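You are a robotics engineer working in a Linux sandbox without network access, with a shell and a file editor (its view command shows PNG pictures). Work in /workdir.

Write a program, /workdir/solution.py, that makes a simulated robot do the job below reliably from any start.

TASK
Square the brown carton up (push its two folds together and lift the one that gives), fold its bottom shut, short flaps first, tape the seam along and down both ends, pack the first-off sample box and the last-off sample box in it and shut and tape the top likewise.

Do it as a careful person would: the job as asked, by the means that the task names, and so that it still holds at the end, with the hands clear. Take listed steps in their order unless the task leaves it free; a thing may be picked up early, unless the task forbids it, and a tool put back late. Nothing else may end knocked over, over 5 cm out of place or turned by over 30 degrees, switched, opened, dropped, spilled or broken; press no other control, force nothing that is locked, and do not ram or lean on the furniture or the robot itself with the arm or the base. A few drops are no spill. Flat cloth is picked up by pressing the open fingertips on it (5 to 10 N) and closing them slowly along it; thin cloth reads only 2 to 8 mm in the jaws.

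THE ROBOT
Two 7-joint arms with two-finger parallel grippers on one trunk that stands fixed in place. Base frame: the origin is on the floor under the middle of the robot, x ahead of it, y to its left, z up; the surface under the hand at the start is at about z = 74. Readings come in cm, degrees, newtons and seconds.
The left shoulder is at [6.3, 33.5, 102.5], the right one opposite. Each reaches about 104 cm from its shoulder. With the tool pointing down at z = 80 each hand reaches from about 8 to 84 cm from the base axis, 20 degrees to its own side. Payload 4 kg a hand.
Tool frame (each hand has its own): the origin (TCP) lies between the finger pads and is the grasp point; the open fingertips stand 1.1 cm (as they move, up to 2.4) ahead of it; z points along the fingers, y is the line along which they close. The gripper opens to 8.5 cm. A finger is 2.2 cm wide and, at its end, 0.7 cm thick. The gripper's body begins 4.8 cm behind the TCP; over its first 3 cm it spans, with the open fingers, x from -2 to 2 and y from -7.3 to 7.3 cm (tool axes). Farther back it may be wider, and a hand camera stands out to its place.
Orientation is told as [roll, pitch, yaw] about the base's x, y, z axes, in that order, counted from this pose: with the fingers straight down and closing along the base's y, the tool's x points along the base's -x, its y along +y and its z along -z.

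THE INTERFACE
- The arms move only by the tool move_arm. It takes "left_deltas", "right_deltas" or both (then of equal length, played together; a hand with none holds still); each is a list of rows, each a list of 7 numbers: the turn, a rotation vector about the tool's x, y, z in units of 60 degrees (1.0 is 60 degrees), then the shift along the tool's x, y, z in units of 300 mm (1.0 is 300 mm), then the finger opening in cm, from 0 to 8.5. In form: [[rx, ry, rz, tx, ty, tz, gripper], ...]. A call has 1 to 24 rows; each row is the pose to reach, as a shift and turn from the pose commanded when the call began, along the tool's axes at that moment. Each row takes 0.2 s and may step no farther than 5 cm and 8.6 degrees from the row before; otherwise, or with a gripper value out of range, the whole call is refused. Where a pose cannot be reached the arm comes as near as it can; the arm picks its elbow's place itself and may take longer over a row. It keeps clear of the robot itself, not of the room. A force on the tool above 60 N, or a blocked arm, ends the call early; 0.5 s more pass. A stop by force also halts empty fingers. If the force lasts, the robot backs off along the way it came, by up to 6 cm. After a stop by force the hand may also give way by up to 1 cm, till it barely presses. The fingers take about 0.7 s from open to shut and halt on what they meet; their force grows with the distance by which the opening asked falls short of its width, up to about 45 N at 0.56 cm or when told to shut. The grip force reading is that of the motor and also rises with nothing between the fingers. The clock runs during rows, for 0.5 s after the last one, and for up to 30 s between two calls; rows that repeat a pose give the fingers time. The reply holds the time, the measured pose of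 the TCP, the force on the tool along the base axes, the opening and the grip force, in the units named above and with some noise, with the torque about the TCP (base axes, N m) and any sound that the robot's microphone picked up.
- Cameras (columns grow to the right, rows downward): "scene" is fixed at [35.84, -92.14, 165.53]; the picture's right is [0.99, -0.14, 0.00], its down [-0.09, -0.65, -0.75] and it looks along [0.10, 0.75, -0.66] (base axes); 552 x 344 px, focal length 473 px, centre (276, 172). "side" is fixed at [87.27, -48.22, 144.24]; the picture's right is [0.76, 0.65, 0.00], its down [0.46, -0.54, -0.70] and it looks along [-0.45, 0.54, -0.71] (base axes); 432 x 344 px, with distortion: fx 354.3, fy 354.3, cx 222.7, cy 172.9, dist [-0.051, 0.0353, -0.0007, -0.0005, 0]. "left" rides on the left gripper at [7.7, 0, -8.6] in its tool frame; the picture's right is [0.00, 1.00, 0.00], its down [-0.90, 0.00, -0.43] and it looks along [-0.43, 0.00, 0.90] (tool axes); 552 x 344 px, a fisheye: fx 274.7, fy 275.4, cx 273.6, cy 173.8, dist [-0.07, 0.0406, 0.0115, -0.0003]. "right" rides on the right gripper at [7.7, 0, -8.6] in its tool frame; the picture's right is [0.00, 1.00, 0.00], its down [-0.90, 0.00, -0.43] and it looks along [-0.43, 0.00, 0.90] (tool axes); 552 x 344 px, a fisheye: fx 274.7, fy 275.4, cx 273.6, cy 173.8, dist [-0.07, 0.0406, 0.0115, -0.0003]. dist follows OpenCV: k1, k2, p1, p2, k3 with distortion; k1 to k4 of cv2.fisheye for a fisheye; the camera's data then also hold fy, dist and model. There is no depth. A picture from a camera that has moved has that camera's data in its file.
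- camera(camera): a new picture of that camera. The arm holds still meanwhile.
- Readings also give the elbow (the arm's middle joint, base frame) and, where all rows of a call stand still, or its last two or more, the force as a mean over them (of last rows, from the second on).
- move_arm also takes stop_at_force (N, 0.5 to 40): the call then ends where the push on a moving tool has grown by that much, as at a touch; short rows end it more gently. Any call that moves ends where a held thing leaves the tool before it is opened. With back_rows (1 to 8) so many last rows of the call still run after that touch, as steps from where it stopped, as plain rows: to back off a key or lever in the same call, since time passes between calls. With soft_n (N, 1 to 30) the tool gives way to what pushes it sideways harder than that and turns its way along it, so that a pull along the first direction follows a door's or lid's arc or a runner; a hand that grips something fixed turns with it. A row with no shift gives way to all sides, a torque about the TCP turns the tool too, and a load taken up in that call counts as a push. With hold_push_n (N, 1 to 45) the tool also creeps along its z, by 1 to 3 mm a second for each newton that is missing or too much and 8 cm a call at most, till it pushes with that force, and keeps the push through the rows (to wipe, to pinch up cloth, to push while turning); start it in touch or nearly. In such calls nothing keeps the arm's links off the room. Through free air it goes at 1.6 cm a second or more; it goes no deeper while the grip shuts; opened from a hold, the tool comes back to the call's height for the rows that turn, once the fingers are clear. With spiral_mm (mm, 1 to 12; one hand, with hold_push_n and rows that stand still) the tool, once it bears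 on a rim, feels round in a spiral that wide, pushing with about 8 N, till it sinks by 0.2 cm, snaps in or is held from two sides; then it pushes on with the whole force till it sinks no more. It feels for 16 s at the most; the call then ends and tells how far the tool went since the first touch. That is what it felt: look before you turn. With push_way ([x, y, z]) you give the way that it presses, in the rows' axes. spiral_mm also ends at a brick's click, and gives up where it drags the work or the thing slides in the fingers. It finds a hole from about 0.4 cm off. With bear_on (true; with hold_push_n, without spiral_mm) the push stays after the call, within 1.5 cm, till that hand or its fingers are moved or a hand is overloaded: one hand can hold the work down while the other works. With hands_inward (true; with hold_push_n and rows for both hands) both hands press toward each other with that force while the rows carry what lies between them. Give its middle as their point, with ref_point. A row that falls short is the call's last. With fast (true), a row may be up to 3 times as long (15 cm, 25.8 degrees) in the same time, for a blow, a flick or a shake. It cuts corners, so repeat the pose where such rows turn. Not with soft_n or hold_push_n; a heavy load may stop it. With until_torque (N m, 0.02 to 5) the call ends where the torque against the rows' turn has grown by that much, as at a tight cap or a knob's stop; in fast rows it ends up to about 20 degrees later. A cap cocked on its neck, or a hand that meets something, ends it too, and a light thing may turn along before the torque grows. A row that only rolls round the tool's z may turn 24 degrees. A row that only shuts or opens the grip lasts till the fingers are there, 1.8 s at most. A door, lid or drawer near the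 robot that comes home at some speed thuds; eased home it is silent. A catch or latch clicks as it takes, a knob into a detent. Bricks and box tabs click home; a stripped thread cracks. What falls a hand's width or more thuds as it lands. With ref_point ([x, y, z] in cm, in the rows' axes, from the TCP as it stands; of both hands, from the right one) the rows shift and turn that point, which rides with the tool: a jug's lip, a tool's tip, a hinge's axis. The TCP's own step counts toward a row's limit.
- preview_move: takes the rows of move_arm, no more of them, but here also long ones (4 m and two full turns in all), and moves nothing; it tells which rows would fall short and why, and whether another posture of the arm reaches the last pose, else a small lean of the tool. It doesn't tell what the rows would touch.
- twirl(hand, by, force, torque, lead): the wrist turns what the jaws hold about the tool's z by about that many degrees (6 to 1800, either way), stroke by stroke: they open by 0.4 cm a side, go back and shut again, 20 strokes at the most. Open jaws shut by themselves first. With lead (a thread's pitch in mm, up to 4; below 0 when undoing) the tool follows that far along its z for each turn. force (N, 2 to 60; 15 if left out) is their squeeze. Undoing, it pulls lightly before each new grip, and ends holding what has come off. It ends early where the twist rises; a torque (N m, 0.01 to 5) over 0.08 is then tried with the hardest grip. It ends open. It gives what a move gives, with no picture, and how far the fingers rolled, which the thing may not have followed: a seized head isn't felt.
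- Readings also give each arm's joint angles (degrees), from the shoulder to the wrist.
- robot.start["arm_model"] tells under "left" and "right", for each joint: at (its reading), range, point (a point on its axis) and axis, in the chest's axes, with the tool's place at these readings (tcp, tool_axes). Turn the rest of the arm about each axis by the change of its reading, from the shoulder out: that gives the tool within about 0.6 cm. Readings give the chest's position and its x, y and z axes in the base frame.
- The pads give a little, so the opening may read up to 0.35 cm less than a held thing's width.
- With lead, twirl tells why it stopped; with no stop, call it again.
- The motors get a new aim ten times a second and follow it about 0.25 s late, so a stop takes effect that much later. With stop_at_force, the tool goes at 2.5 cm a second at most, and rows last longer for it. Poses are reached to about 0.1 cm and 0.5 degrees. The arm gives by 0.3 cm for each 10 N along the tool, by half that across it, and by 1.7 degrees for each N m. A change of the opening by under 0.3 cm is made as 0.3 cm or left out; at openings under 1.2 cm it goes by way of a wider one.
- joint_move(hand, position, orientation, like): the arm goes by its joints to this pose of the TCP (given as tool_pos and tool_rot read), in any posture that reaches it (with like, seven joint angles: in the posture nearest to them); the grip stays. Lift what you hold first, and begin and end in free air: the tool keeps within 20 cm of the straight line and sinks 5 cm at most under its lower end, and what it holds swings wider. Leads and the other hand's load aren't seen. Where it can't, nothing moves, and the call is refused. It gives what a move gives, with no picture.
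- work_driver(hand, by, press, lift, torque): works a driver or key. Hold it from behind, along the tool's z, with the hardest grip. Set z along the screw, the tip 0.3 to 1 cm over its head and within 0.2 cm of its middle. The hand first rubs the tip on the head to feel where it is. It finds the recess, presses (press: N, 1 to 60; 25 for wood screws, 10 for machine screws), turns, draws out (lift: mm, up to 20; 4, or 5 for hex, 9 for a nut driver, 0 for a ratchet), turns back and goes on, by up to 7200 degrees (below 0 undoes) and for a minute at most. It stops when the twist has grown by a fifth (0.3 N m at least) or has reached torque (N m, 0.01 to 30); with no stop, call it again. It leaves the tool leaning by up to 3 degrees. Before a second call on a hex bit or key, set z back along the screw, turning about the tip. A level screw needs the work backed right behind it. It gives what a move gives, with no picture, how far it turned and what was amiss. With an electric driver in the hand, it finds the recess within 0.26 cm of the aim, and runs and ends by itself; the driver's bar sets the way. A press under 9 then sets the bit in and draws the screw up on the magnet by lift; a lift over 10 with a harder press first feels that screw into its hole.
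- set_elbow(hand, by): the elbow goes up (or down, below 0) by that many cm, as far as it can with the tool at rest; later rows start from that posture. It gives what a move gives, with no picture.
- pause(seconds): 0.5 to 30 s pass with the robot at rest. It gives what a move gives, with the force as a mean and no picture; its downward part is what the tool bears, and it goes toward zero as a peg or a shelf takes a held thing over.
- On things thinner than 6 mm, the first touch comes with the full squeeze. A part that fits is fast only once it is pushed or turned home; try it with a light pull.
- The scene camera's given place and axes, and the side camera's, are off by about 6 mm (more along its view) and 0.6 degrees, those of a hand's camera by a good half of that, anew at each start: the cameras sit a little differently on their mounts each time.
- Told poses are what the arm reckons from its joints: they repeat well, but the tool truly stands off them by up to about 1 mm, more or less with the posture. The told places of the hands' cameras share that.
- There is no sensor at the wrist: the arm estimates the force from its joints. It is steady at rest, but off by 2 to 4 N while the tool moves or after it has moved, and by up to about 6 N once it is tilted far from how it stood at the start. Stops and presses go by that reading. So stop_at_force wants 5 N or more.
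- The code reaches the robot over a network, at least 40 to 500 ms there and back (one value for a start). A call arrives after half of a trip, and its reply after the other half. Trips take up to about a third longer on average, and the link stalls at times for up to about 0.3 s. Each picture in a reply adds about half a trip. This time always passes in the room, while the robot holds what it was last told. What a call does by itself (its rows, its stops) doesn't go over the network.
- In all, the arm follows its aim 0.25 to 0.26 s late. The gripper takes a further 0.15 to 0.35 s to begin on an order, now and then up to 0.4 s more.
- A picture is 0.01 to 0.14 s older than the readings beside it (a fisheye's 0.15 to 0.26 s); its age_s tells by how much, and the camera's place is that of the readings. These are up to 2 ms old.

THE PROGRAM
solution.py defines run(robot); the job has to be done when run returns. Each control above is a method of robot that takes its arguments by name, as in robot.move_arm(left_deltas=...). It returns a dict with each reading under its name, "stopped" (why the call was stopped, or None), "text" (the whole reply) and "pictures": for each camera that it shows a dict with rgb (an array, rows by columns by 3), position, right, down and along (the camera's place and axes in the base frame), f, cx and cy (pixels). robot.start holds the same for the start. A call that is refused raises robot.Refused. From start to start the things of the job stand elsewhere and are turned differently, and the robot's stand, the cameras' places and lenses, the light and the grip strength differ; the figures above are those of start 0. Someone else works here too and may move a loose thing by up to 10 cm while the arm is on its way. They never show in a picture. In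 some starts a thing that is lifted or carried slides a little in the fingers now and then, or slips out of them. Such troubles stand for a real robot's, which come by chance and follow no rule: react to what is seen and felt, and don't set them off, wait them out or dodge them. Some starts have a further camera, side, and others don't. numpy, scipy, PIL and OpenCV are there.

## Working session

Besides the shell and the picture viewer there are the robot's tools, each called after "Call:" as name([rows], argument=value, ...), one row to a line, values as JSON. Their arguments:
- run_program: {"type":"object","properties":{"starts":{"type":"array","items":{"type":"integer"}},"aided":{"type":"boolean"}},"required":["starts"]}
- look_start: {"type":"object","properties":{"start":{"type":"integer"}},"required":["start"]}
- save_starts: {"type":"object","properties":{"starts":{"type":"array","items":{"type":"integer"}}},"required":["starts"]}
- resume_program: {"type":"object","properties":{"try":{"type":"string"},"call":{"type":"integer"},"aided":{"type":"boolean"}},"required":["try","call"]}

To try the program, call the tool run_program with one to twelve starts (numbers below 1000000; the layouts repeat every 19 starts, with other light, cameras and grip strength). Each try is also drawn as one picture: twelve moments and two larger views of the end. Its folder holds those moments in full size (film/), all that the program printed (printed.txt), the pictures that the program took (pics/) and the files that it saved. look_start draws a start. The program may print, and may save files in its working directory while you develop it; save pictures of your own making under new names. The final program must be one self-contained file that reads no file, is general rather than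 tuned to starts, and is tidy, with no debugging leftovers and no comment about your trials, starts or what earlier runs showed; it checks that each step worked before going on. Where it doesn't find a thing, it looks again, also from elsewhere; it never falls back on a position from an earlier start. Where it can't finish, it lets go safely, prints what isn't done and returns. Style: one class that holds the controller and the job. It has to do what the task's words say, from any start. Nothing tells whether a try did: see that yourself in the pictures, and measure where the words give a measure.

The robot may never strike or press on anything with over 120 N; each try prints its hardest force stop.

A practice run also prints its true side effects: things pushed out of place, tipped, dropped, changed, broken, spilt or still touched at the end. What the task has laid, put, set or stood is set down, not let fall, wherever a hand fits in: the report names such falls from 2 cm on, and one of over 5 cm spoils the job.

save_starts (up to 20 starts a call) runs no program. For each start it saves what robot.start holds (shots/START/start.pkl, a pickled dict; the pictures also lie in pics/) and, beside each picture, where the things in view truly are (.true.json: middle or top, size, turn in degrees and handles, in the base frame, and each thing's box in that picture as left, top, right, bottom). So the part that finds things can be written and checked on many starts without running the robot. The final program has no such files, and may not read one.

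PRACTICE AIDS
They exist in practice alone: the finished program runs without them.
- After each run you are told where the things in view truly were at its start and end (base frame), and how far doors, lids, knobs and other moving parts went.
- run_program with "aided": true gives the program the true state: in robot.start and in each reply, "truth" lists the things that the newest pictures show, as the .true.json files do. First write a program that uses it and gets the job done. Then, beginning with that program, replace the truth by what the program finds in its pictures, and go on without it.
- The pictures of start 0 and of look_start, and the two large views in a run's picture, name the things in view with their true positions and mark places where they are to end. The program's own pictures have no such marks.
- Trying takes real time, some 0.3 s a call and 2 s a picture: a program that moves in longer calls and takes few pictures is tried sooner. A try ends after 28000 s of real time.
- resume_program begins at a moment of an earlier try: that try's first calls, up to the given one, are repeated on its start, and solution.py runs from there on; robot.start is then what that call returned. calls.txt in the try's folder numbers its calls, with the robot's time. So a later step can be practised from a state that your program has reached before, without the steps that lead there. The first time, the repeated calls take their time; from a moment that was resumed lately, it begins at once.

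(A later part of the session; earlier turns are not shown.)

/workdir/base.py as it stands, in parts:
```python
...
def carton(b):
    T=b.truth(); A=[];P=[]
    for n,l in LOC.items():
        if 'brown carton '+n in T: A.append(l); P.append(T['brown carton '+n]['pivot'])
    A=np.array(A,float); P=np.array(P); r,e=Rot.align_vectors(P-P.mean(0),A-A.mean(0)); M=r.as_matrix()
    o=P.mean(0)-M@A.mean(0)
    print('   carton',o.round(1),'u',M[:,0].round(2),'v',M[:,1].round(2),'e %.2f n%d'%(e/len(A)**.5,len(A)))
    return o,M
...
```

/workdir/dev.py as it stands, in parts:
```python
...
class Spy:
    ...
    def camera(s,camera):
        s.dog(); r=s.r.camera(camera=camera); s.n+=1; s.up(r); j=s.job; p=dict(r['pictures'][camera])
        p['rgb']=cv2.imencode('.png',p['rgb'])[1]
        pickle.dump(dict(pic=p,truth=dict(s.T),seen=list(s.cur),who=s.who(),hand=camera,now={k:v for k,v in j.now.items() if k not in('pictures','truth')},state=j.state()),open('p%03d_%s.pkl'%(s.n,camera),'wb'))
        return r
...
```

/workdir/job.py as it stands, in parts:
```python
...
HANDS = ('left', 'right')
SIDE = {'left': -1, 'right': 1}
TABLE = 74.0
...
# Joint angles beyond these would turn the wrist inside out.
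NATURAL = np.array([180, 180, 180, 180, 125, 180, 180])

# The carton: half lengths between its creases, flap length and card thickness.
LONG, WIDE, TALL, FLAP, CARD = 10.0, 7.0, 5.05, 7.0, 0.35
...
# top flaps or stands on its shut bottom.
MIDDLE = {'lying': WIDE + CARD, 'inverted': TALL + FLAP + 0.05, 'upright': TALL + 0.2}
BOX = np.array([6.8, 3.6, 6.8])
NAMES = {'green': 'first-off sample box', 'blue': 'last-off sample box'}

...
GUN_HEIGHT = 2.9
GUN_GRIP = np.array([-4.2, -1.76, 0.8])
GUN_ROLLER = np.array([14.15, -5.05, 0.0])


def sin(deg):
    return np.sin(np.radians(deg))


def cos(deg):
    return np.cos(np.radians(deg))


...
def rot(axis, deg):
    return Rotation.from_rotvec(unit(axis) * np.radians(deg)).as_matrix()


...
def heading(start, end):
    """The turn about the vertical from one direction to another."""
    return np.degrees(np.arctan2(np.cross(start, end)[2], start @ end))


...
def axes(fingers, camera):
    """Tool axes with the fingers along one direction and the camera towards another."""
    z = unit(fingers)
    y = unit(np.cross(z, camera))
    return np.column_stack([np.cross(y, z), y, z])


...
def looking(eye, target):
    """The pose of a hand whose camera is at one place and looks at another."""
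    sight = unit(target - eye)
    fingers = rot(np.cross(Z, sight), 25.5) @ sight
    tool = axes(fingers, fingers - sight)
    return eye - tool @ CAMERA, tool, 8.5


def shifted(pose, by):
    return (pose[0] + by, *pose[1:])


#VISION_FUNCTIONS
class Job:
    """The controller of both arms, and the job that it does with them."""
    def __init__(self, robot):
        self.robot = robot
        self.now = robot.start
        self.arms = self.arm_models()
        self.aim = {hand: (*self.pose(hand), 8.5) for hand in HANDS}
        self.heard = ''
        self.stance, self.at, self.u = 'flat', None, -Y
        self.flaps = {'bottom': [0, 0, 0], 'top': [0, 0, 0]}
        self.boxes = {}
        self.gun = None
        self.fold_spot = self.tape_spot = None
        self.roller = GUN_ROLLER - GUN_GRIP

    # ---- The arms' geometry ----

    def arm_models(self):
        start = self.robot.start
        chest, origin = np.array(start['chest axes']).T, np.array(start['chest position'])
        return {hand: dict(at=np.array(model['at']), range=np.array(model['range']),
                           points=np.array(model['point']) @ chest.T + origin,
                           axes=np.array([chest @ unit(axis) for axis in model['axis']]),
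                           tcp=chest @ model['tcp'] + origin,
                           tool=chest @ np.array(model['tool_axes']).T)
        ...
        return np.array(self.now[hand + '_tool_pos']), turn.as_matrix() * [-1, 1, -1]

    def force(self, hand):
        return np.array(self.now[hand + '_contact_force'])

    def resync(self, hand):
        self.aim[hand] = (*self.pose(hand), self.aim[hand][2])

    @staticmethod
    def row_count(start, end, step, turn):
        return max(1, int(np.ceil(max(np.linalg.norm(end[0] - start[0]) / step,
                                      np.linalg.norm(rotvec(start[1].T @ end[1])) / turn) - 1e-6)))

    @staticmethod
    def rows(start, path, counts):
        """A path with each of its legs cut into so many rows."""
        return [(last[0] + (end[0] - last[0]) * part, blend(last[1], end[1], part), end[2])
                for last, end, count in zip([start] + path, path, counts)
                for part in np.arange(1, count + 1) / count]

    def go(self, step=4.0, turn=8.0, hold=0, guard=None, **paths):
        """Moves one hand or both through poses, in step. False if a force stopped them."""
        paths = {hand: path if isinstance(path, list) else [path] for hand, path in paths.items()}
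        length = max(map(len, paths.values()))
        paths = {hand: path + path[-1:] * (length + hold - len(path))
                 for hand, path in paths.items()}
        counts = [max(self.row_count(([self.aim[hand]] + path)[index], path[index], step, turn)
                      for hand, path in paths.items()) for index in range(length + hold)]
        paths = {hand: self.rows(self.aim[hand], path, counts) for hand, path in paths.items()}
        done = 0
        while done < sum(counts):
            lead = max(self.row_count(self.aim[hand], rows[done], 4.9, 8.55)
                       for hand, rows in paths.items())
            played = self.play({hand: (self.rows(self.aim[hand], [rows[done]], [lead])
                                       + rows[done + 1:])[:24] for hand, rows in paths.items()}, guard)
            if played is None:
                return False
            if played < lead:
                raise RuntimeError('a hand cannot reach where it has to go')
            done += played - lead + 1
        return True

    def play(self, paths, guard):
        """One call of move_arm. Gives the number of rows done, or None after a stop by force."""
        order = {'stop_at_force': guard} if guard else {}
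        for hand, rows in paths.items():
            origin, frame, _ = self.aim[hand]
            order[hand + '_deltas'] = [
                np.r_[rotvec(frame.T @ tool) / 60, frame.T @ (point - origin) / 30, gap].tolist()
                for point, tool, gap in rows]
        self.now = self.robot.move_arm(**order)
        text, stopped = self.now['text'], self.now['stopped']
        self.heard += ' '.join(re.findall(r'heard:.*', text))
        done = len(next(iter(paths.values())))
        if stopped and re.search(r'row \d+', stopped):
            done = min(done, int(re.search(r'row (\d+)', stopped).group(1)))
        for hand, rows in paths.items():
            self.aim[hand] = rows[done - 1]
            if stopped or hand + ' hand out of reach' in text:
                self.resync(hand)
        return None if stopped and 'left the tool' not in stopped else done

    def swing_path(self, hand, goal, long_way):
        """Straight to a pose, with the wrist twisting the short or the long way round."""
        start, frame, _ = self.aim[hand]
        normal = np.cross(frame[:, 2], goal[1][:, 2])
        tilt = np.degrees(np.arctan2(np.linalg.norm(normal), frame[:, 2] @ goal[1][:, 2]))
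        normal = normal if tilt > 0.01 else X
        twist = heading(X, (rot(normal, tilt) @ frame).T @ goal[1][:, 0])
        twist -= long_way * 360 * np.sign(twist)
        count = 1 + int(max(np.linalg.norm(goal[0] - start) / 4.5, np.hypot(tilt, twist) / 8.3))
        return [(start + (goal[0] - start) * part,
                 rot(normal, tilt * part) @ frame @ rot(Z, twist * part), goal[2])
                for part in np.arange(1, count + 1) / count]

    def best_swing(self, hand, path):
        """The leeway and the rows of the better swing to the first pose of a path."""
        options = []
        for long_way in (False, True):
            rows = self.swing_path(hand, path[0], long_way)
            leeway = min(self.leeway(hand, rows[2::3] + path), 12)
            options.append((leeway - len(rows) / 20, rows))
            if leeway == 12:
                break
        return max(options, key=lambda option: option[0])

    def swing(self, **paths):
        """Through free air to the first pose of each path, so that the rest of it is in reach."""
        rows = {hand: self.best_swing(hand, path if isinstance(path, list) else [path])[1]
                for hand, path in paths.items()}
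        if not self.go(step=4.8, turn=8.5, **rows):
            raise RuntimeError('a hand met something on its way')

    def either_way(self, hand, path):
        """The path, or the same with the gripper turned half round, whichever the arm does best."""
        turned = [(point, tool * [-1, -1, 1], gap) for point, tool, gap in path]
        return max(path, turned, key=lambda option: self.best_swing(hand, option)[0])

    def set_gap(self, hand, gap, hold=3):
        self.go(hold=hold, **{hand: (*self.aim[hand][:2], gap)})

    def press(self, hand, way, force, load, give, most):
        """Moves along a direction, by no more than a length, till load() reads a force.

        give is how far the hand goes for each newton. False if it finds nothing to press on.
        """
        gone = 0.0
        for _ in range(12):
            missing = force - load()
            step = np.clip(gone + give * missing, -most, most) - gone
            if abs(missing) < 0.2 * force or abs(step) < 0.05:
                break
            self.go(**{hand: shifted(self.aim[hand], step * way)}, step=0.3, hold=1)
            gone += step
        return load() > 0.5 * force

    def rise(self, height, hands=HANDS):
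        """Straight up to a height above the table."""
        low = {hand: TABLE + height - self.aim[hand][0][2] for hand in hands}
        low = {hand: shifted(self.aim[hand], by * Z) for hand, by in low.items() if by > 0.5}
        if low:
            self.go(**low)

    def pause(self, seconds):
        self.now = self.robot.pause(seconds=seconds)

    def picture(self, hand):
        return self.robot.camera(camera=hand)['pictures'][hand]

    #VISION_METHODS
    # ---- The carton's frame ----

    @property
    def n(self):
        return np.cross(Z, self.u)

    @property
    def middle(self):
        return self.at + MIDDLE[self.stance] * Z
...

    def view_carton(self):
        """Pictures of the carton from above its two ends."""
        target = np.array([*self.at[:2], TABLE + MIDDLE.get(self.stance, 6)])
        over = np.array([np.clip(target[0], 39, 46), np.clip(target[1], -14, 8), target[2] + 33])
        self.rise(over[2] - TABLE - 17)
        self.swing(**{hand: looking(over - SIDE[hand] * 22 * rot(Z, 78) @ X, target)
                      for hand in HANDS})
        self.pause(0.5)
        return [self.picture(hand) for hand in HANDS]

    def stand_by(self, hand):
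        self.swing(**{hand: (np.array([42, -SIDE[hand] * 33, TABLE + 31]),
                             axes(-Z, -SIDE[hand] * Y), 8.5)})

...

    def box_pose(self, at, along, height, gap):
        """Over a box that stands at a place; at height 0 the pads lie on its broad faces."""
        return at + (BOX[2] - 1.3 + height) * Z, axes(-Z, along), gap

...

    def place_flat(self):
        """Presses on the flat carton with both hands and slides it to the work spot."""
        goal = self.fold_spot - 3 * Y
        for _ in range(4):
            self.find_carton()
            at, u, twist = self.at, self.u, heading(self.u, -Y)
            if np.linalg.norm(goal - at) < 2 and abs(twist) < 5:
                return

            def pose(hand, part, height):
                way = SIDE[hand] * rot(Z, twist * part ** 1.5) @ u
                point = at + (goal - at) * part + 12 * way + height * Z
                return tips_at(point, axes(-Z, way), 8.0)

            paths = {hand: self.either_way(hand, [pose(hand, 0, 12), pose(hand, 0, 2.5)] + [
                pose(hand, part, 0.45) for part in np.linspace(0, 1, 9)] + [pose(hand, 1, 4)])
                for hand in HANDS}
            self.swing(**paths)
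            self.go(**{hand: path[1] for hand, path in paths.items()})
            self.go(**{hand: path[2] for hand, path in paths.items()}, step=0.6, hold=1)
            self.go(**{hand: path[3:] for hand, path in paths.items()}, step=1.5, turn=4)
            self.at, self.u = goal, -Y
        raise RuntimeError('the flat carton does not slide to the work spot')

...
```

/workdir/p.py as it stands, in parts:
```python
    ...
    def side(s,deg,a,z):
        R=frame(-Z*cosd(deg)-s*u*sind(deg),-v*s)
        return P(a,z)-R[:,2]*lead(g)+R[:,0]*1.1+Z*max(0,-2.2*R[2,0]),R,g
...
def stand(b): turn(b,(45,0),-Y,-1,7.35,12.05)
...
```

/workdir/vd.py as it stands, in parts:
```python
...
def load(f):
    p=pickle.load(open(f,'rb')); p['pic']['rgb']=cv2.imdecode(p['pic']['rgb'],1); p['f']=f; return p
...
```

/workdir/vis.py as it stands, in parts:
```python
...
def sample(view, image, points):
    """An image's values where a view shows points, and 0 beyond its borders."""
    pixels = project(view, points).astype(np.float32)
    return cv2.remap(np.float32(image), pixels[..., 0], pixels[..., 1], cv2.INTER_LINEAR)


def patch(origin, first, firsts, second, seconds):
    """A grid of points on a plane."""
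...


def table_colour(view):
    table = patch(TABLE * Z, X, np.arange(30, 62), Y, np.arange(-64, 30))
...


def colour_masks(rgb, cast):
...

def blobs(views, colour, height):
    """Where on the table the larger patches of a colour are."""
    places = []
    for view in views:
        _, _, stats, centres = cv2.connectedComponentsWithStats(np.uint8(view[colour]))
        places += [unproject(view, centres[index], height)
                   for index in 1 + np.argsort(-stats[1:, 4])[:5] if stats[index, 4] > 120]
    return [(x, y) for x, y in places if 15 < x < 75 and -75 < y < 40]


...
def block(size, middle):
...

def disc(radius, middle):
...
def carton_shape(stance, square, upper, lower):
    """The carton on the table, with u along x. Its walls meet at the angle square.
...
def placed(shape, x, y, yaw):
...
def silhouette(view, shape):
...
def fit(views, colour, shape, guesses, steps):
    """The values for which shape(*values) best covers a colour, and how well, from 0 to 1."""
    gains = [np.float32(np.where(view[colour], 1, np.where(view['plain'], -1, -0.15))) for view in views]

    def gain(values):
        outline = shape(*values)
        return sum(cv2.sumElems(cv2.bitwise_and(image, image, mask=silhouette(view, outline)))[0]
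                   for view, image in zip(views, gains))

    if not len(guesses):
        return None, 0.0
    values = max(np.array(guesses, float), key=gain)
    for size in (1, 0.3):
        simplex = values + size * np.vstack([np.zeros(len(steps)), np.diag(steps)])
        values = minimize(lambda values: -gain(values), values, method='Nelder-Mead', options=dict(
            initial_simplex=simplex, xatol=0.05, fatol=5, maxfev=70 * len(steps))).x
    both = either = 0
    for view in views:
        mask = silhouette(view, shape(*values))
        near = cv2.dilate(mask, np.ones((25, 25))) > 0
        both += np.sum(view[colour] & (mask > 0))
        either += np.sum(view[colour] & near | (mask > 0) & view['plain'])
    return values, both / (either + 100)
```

```bash
cd /workdir && cp job.py job_old.py && python3 - <<'E'
s=open('job.py').read()
def rep(a,b,n=1):
    global s
    assert s.count(a)>=1,a
    if n: assert s.count(a)==n,(a,s.count(a))
    s=s.replace(a,b)
def between(a,b,new):
    global s
    i=s.index(a); j=s.index(b,i); s=s[:i]+new+s[j:]

rep("""NATURAL = np.array([180, 180, 180, 180, 125, 180, 180])
""","""NATURAL = np.array([180, 180, 180, 180, 125, 180, 180])
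TRIES = 5
""")
rep("""MIDDLE = {'lying': WIDE + CARD, 'inverted': TALL + FLAP + 0.05, 'upright': TALL + 0.2}
BOX = np.array([6.8, 3.6, 6.8])
""","""MIDDLE = {'flat': CARD, 'lying': WIDE + CARD, 'inverted': TALL + FLAP + 0.05, 'upright': TALL + 0.2}
# The angles of its left, right, far and near flaps as the folding goes on.
FOLDS = [[0, 0, 0, 0], [65, 65, 0, 0], [87, 87, 50, 42], [90, 90, 90, 90]]

BOX = np.array([6.8, 3.6, 6.8])
""")
rep("""GUN_ROLLER = np.array([14.15, -5.05, 0.0])
""","""GUN_ROLLER = np.array([14.15, -5.05, 0.0])
GUN_HUB = np.array([3.7, 0.95, 2.5])
HUB_RADIUS = 3.75
""")
v=open('vis.py').read()
v=v.replace('''def blobs(views, colour, height):''','''def blobs(views, colour, height):''')
v+='''

def locate(views, colour, shape, turns, mark):
    """Place, direction and quality of a rigid shape whose colour is centred on a mark."""
    guesses = [(*(place - (rot(Z, yaw) @ mark)[:2]), yaw)
               for place in blobs(views, colour, mark[2]) for yaw in turns]
    if not guesses:
        return None, None, 0.0
    (x, y, yaw), quality = fit(views, colour, lambda *at: placed(shape, *at), guesses, [1.5, 1.5, 8])
    return np.array([x, y, TABLE]), rot(Z, yaw) @ X, quality


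def shows_tape(views, origin, way, span, across):
    """Whether a strip along a line is redder, or shinier, than the card on both sides of it."""
    for view in views:
        left, strip, right = (
            np.median(sample(view, view['rgb'], patch(origin, way, span, across, side + np.arange(
                -0.8, 0.9, 0.2))), 1) + 1 for side in (-4.5, 0, 4.5))
        ratio = strip / np.sqrt(left * right)
        if np.mean((ratio[:, 0] > 1.07 * ratio[:, 1]) | (ratio[:, 0] > 1.3)) > 0.85:
            return True
    return False


FLAT_CARTON = block([2 * (LONG + WIDE) + 0.2, 2 * (TALL + FLAP), 2 * CARD], CARD * Z)
STANDING_BOX = block(BOX, BOX[2] / 2 * Z)
FALLEN_BOX = block(BOX[[0, 2, 1]], BOX[1] / 2 * Z)
GUN = np.vstack([block([13.05, 2.1, 3.4], [-8.82, GUN_GRIP[1], GUN_HEIGHT]),
                 disc(HUB_RADIUS, GUN_HUB + GUN_HEIGHT * Z)])


'''
v=v.replace("""    if not len(guesses):
        return None, 0.0
""","")
rep("#VISION_FUNCTIONS\n",v)

between("        self.heard = ''\n        self.stance","\n    # ---- The arms' geometry","""        self.held = {}
        self.cast, self.mount = {}, {hand: np.zeros(3) for hand in HANDS}
        self.views = []
        self.fold_spot = self.tape_spot = self.park_line = None
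        self.stance, self.last_stance, self.at, self.u = 'flat', 'flat', None, -Y
        self.corner, self.flaps, self.bottom_shut = 0, FOLDS[0], False
        self.boxes = {}
        self.gun = self.gun_home = self.hub = self.roller = None
""")

between("    def go(self","    def play(self",'''    def go(self, step=4.0, turn=8.0, hold=0, guard=None, **paths):
        """Moves one hand or both through poses, in step. False if the guard's force stopped them."""
        paths = {hand: path if isinstance(path, list) else [path] for hand, path in paths.items()}
        length = max(map(len, paths.values())) + hold
        paths = {hand: path + path[-1:] * (length - len(path)) for hand, path in paths.items()}
        counts = [max(self.row_count(([self.aim[hand]] + path)[index], path[index], step, turn)
                      for hand, path in paths.items()) for index in range(length)]
        paths = {hand: self.rows(self.aim[hand], path, counts) for hand, path in paths.items()}
        done = 0
        while done < sum(counts):
            lead = max(self.row_count(self.aim[hand], rows[done], 4.9, 8.55)
                       for hand, rows in paths.items())
            played = self.play({hand: (self.rows(self.aim[hand], [rows[done]], [lead])
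                                       + rows[done + 1:])[:24] for hand, rows in paths.items()}, guard)
            self.check_held()
            if played is None and guard:
                return False
            if played is None or played < lead:
                raise RuntimeError('a hand was stopped on its way')
            done += played - lead + 1
        if any(self.row_count(self.aim[hand], rows[-1], 1.5, 8) > 1 for hand, rows in paths.items()):
            raise RuntimeError('a hand cannot reach where it has to go')
        return True

    def approach(self, **paths):
        """Goes where nothing should be in the way, slowly enough to stop at a touch."""
        if not self.go(step=2, guard=12, **paths):
            raise RuntimeError('a hand met something')

    def check_held(self):
        for hand, (name, width) in list(self.held.items()):
            if self.now[hand + '_finger_gap'] < width:
                del self.held[hand]
                raise RuntimeError(f'the {name} is not in the fingers')

''')
rep("""        self.heard += ' '.join(re.findall(r'heard:.*', text))
""","")
rep("""        if not self.go(step=4.8, turn=8.5, **rows):
            raise RuntimeError('a hand met something on its way')
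""","""        self.go(step=4.8, turn=8.5, **rows)
""")
rep('''    def press(self, hand, way''','''    def grip(self, hand, name, gap, width):
        """Shuts the fingers on a thing. From then on they have to stay a width apart."""
        self.set_gap(hand, gap, 4)
        self.held[hand] = name, width
        self.check_held()

    def set_down(self, hand, pose, gap):
        """Lowers the held thing to a pose, or till it touches, and lets go of it."""
        self.go(step=0.3, guard=9, hold=1, **{hand: pose})
        del self.held[hand]
        self.set_gap(hand, gap)

    def press(self, hand, way''')
rep("""        give is how far the hand goes for each newton. False if it finds nothing to press on.
""","""        give is how far the hand goes for each newton.
""")
rep("""        return load() > 0.5 * force
""","""        if load() < 0.5 * force:
            raise RuntimeError('there is nothing to press on')
""")

between("    def picture(self, hand):","    # ---- The carton's frame",'''    # ---- Looking ----

    def see(self, *hands):
        """Pictures from the hands' cameras, with their colours sorted."""
        self.pause(0.5)
        views = []
        for hand in hands:
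            view = dict(self.robot.camera(camera=hand)['pictures'][hand])
            view['frame'] = np.transpose([view['right'], view['down'], view['along']])
            view['position'] = view['position'] + view['frame'] @ self.mount[hand]
            if hand not in self.cast:
                self.cast[hand] = table_colour(view)
            views.append({**view, **colour_masks(view['rgb'], self.cast[hand])})
        return views

    def see_from(self, poses):
        self.rise(min(pose[0][2] for pose in poses.values()) - TABLE - 5)
        self.swing(**poses)
        return self.see(*HANDS)

    def look_around(self):
        """Finds the boxes and the tape gun, and the carton while it is flat."""
        for x in (45, 38, 53):
            views = [view for places in ((30, -30), (6, -56)) for view in self.see_from(
                {hand: (np.array([x, y, TABLE + 35]), axes(-Z, -SIDE[hand] * Y), 8.5)
                 for hand, y in zip(HANDS, places)})]
            for colour in list(NAMES):
                if not self.is_packed(colour):
                    self.find_box(colour, views)
            found = [self.find_gun(views), self.at is not None or self.find_flat(views)]
            if all(found) and len(self.boxes) == len(NAMES):
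                return views
        raise RuntimeError('the carton, a sample box or the tape gun is not to be seen')

    def survey(self):
        """Finds the things, and the room that there is for the work."""
        views = self.look_around()
        known = np.vstack([
            placed(FLAT_CARTON * 1.08, *self.at[:2], heading(X, self.u)),
            placed(block([22, 16, 7], [6, 0, 3]), *self.gun[0][:2], heading(X, self.gun[1]))])
        xs, depth = np.arange(50, 66), 62
        for view in views:
            clutter = np.uint8(view['card'] & (silhouette(view, known) == 0))
            clutter = cv2.morphologyEx(clutter, cv2.MORPH_OPEN, np.ones((5, 5)))
            taken = sample(view, clutter, patch(TABLE * Z, X, xs, Y, np.arange(-28, 16))).sum(1) > 1
            depth = min([depth, *xs[taken] - 4])
        self.fold_spot = np.array([np.clip(depth - 13, 41, 44), -4, TABLE])
        self.tape_spot = np.array([np.clip(depth - 17, 38, 43), 0, TABLE])
        ys = np.arange(24, 33)
        light = sample(views[0], views[0]['rgb'].max(2), patch(TABLE * Z, Y, ys, X, np.arange(36, 58)))
        light = np.percentile(light, 30, axis=1)
        self.park_line = min([29, *ys[light < 0.45 * light.max()] - 3])
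        self.calibrate()

    def calibrate(self):
        """Finds how far each camera is off its told place, from the flat carton seen two ways."""
        over = np.array([np.clip(self.at[0] + 2, 40, 56), self.at[1], TABLE + 33])
        views = self.view_carton() + self.see_from(
            {hand: (over - SIDE[hand] * 14 * Y, axes(-Z, X), 8.5) for hand in HANDS})
        rows, places = [0.2 * np.eye(8)[2:]], [np.zeros(6)]
        for index, view in enumerate(views):
            (x, y, _, z), quality = fit(
                [view], 'card', lambda x, y, yaw, z: placed(FLAT_CARTON + z * Z, x, y, yaw),
                [[*self.at[:2], heading(X, self.u), 0]], [1, 1, 2, 1])
            if quality > 0.8:
                rows.append(np.hstack([np.eye(3, 2), np.kron(np.eye(2)[index % 2], -view['frame'])]))
                places.append([x, y, z])
        errors = np.linalg.lstsq(np.vstack(rows), np.hstack(places), rcond=None)[0][2:].reshape(2, 3)
        if abs(errors).max() < 1.5:
            self.mount = {hand: self.mount[hand] + error for hand, error in zip(HANDS, errors)}

    def view_carton(self, swing=0):
        """Pictures of the carton from above its two ends."""
        out = rot(Z, np.clip(heading(X, -self.u), 55, 78) + swing) @ X
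        target = self.at + max(MIDDLE[self.stance], 6) * Z
        over = np.array([np.clip(target[0], 39, 46), np.clip(target[1], -14, 8), target[2] + 31])
        return self.see_from({hand: looking(over - SIDE[hand] * 23 * out, target) for hand in HANDS})

    def find_flat(self, views):
        """Finds the flat carton. The slots between its flaps are nearer to its left end."""
        at, u, quality = locate(views, 'card', FLAT_CARTON, range(0, 180, 20), 2 * CARD * Z)
        if quality < 0.82:
            return False

        def slot(way):
            lines = patch(at + 2 * CARD * Z, way, np.arange(-4, -2.2, 0.1), np.cross(Z, way),
                          np.r_[-11:-6:0.5, 6:11:0.5])
            shades = [sample(view, view['rgb'][..., 0], lines).mean(1) for view in views]
            return sum(np.median(shade) - shade.min() for shade in shades if shade.min() > 0)

        self.at, self.u, self.corner = at, max(u, -u, key=slot), 0
        return True

    def find_erect(self, views, stance):
        """Measures where the carton is, how square it is and how its upper flaps stand."""
        lower = FOLDS[3] if self.bottom_shut and stance != 'inverted' else FOLDS[0]

        def shape(x, y, yaw, corner, *flaps):
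            return placed(carton_shape(stance, corner, flaps or FOLDS[0], lower), x, y, yaw)

        forms = ([[corner] for corner in (88, 60, 35)] if stance == 'lying'
                 else [[90, *flaps] for flaps in FOLDS])
        guesses = [[*place, heading(X, self.u) + yaw, *form] for form in forms
                   for place in [self.at[:2]] + blobs(views, 'card', MIDDLE[stance])
                   for yaw in (0, -30, 30, -60, 60)]
        values, quality = fit(views, 'card', shape, guesses, [1.5, 1.5, 8, 8, 15, 15, 15, 15][:len(guesses[0])])
        if quality < 0.87 or values[3] < 15:
            return False
        self.at, self.u = np.array([*values[:2], TABLE]), rot(Z, values[2]) @ X
        self.corner, self.flaps = values[3], list(values[4:]) or FOLDS[0]
        return True

    def find_carton(self):
        """Finds the carton as it should stand now, or else as it stood before."""
        for swing in (0, 25, -12):
            self.views = views = self.view_carton(swing)
            for stance in dict.fromkeys([self.stance, self.last_stance]):
                if self.find_flat(views) if stance == 'flat' else self.find_erect(views, stance):
                    self.stance = self.last_stance = stance
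                    return
        raise RuntimeError('the carton is not to be seen as it should stand')

    def find_box(self, colour, views):
        """Finds a sample box. If it has fallen over, the name on its label marks its top."""
        standing = locate(views, colour, STANDING_BOX, range(0, 180, 30), 5 * Z)
        fallen = locate(views, colour, FALLEN_BOX, range(0, 90, 30), 3 * Z)
        at, way, quality = max(standing, fallen, key=lambda found: found[2])
        if quality < 0.55:
            return False

        def label(way):
            band = patch(at + BOX[1] * Z, way, np.arange(1.5, 2.3, 0.1), np.cross(Z, way),
                         np.arange(-2.2, 2.3, 0.1))
            return sum(sample(view, view['rgb'].max(2), band).mean() for view in views)

        if fallen[2] > standing[2]:
            way = min((rot(Z, turn) @ way for turn in range(0, 360, 90)), key=label)
        self.boxes[colour] = at, way, fallen[2] > standing[2]
        return True

    def find_gun(self, views):
        at, along, quality = locate(views, 'red', GUN, range(0, 360, 6), GUN_HUB + GUN_HEIGHT * Z)
        if quality > 0.6:
            self.gun = at, along
        return quality > 0.6

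    def find_hub(self):
        """Where the red hub of the held gun is, along the tool's axes."""
        view, = self.see('right')
        point, tool = self.pose('right')
        return fit([{**view, 'plain': ~view['red']}], 'red',
                   lambda *hub: point + disc(HUB_RADIUS, hub) @ tool.T,
                   [(GUN_HUB - GUN_GRIP) * [1, -1, -1]], [0.5, 0.5, 0.5])[0]

''')
between("    def view_carton(self):","    def stand_by","")

between("    def box_pose(self","    def place_flat",'''    @staticmethod
    def over_box(at, side, height, gap, lean=0):
        """The hand at a height over a place, with its camera to one side and leaning away from it."""
        return at + height * Z, axes(-Z * cos(lean) + side * sin(lean), side), gap

    def plan_box(self, colour, spot, side):
        """The turn and lean of a grip on a box from which the left hand can also reach the spot."""
        at, way, fallen = self.boxes[colour]
        for lean in (0, 20, -20):
            options = []
            for turn in range(0, 360, 90 if fallen else 180):
                ends = (at, rot(Z, turn) @ way), (spot, rot(Z, turn * fallen) @ side)
                path = [self.over_box(*ends[0], 19, 8.5, lean), self.over_box(*ends[0], 4, 8.5, lean)]
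                leeway = self.best_swing('left', path)[0]
                options.append((leeway - abs(heading(ends[0][1], ends[1][1])) / 40, leeway, turn, path))
            _, leeway, turn, path = max(options, key=lambda option: option[0])
            if leeway > 0:
                break
        return turn, lean

    def carry_box(self, colour, spot, side, lift):
        """Takes a box with the left hand and sets it down at a spot, lengthwise along side.

        A fallen box is set down with its top towards side.
        """
        for _ in range(TRIES):
            turn, lean = self.plan_box(colour, spot, side)
            at, way, fallen = self.boxes[colour]
            width, level = (BOX[0], 2.2) if fallen else (BOX[1], BOX[2] - 1.3)
            gap, toward = min(width + 2.2, 8.5), rot(Z, turn) @ way
            self.rise(20, ['left'])
            self.swing(left=[self.over_box(at, toward, height, gap, lean) for height in (19, level)])
            for height, slack in ((level + 5.5, 3), (level, 1)):
                if not self.find_box(colour, self.see('left')):
                    raise RuntimeError(f'the {NAMES[colour]} is not where it was')
                last, (at, way, now_fallen) = at, self.boxes[colour]
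                way = rot(Z, turn) @ way if fallen else way * np.sign(way @ toward)
                if np.linalg.norm(at - last) > slack or now_fallen != fallen or way @ toward < 0.9:
                    break
                toward = way
                self.approach(left=self.over_box(at, toward, height, gap, lean))
            else:
                break
        else:
            raise RuntimeError(f'the {NAMES[colour]} does not stay in place')
        self.set_gap('left', width + 0.4, 1)
        self.grip('left', NAMES[colour], width - 0.3, width - 0.17)
        above, low, down = (self.over_box(spot, rot(Z, turn * fallen) @ side, level + height,
                                          width - 0.3, lean) for height in (lift, 2, -0.2))
        self.go(left=shifted(self.aim['left'], lift * Z), step=3)
        self.swing(left=[above, down])
        self.approach(left=low)
        self.set_down('left', down, min(width + 1.2, 8.5))
        self.boxes[colour] = spot, side, fallen
        self.go(left=shifted(self.aim['left'], max(lift, 14) * Z), step=3)

    def stand_box_up(self, colour):
        """Takes a box that lies with its top to the left by its ends, and turns it upright."""
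        at, top, _ = self.boxes[colour]

        def pose(part, lift, gap=BOX[0] - 0.3):
            turn = rot(np.cross(top, Z), 90 * part)
            middle = (BOX[1] * cos(90 * part) + BOX[2] * sin(90 * part)) / 2
            tool = axes(-Z * cos(50) - top * sin(50), Z)
            return at + (middle + lift) * Z + turn @ (0.7 * (top + Z)), turn @ tool, gap

        self.swing(left=[pose(0, 12, 8.5), pose(0, 0), pose(0.5, 1), pose(1, 0)])
        self.approach(left=pose(0, 0, 8.5))
        self.set_gap('left', BOX[0] + 0.4, 1)
        self.grip('left', NAMES[colour], BOX[0] - 0.3, BOX[0] - 0.17)
        self.go(left=[pose(part, 1.2) for part in np.linspace(0, 1, 7)], step=1.5)
        self.set_down('left', pose(1, -0.2), 8.5)
        self.go(left=shifted(self.aim['left'], 14 * Z), step=3)
        self.swing(left=self.over_box(at, X, 19, 8.5))

    def is_parked(self, colour):
        at, _, fallen = self.boxes[colour]
        return not fallen and at[0] > 33 and at[1] > self.park_line - 1.5

    def park(self, colour):
        """Stands a box at the left, out of the way of the work."""
        at, _, fallen = self.boxes[colour]
        others = [box[0] for name, box in self.boxes.items() if name != colour]
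        spots = [np.array([x, self.park_line, TABLE]) for x in range(36, 60)]
        spot = min(spots, key=lambda spot: abs(spot[0] - np.clip(at[0], 38, 52)) + 10 * sum(
            max(0, 12.5 - np.linalg.norm(spot - other)) for other in others))
        self.carry_box(colour, spot, Y if fallen else X, 8.5)
        if self.boxes[colour][2]:
            self.stand_box_up(colour)
        if not self.find_box(colour, self.see('left')):
            raise RuntimeError(f'the {NAMES[colour]} is not where it was set down')

    def is_packed(self, colour):
        """Whether the last pictures of the open carton show a box's colour through its mouth."""
        if self.stance != 'upright':
            return False
        mouth = patch(self.rim + FLAP * Z, self.u, np.arange(-9, 9, 0.5), self.n, np.arange(-6, 6, 0.5))
        return self.flaps[0] > 40 or any(
            sample(view, view[colour], mouth).mean() > 0.012 for view in self.views)

    def pack(self, colour):
        """Stands a box in one end of the carton, with the hand's camera over the other end."""
        self.stand_by('right')
        if not self.is_parked(colour):
            self.park(colour)
        end = -1 if colour == 'green' else 1
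        self.carry_box(colour, self.at + 4.2 * end * self.u + 2 * CARD * Z, -end * self.u, 19.3)
        self.find_carton()

    # ---- Squaring the carton up ----

''')
open('job.py','w').write(s)
E
grep -n 'def place_flat' job.py; wc -l job.py
```

```text
769:    def place_flat(self):
1103 job.py
```

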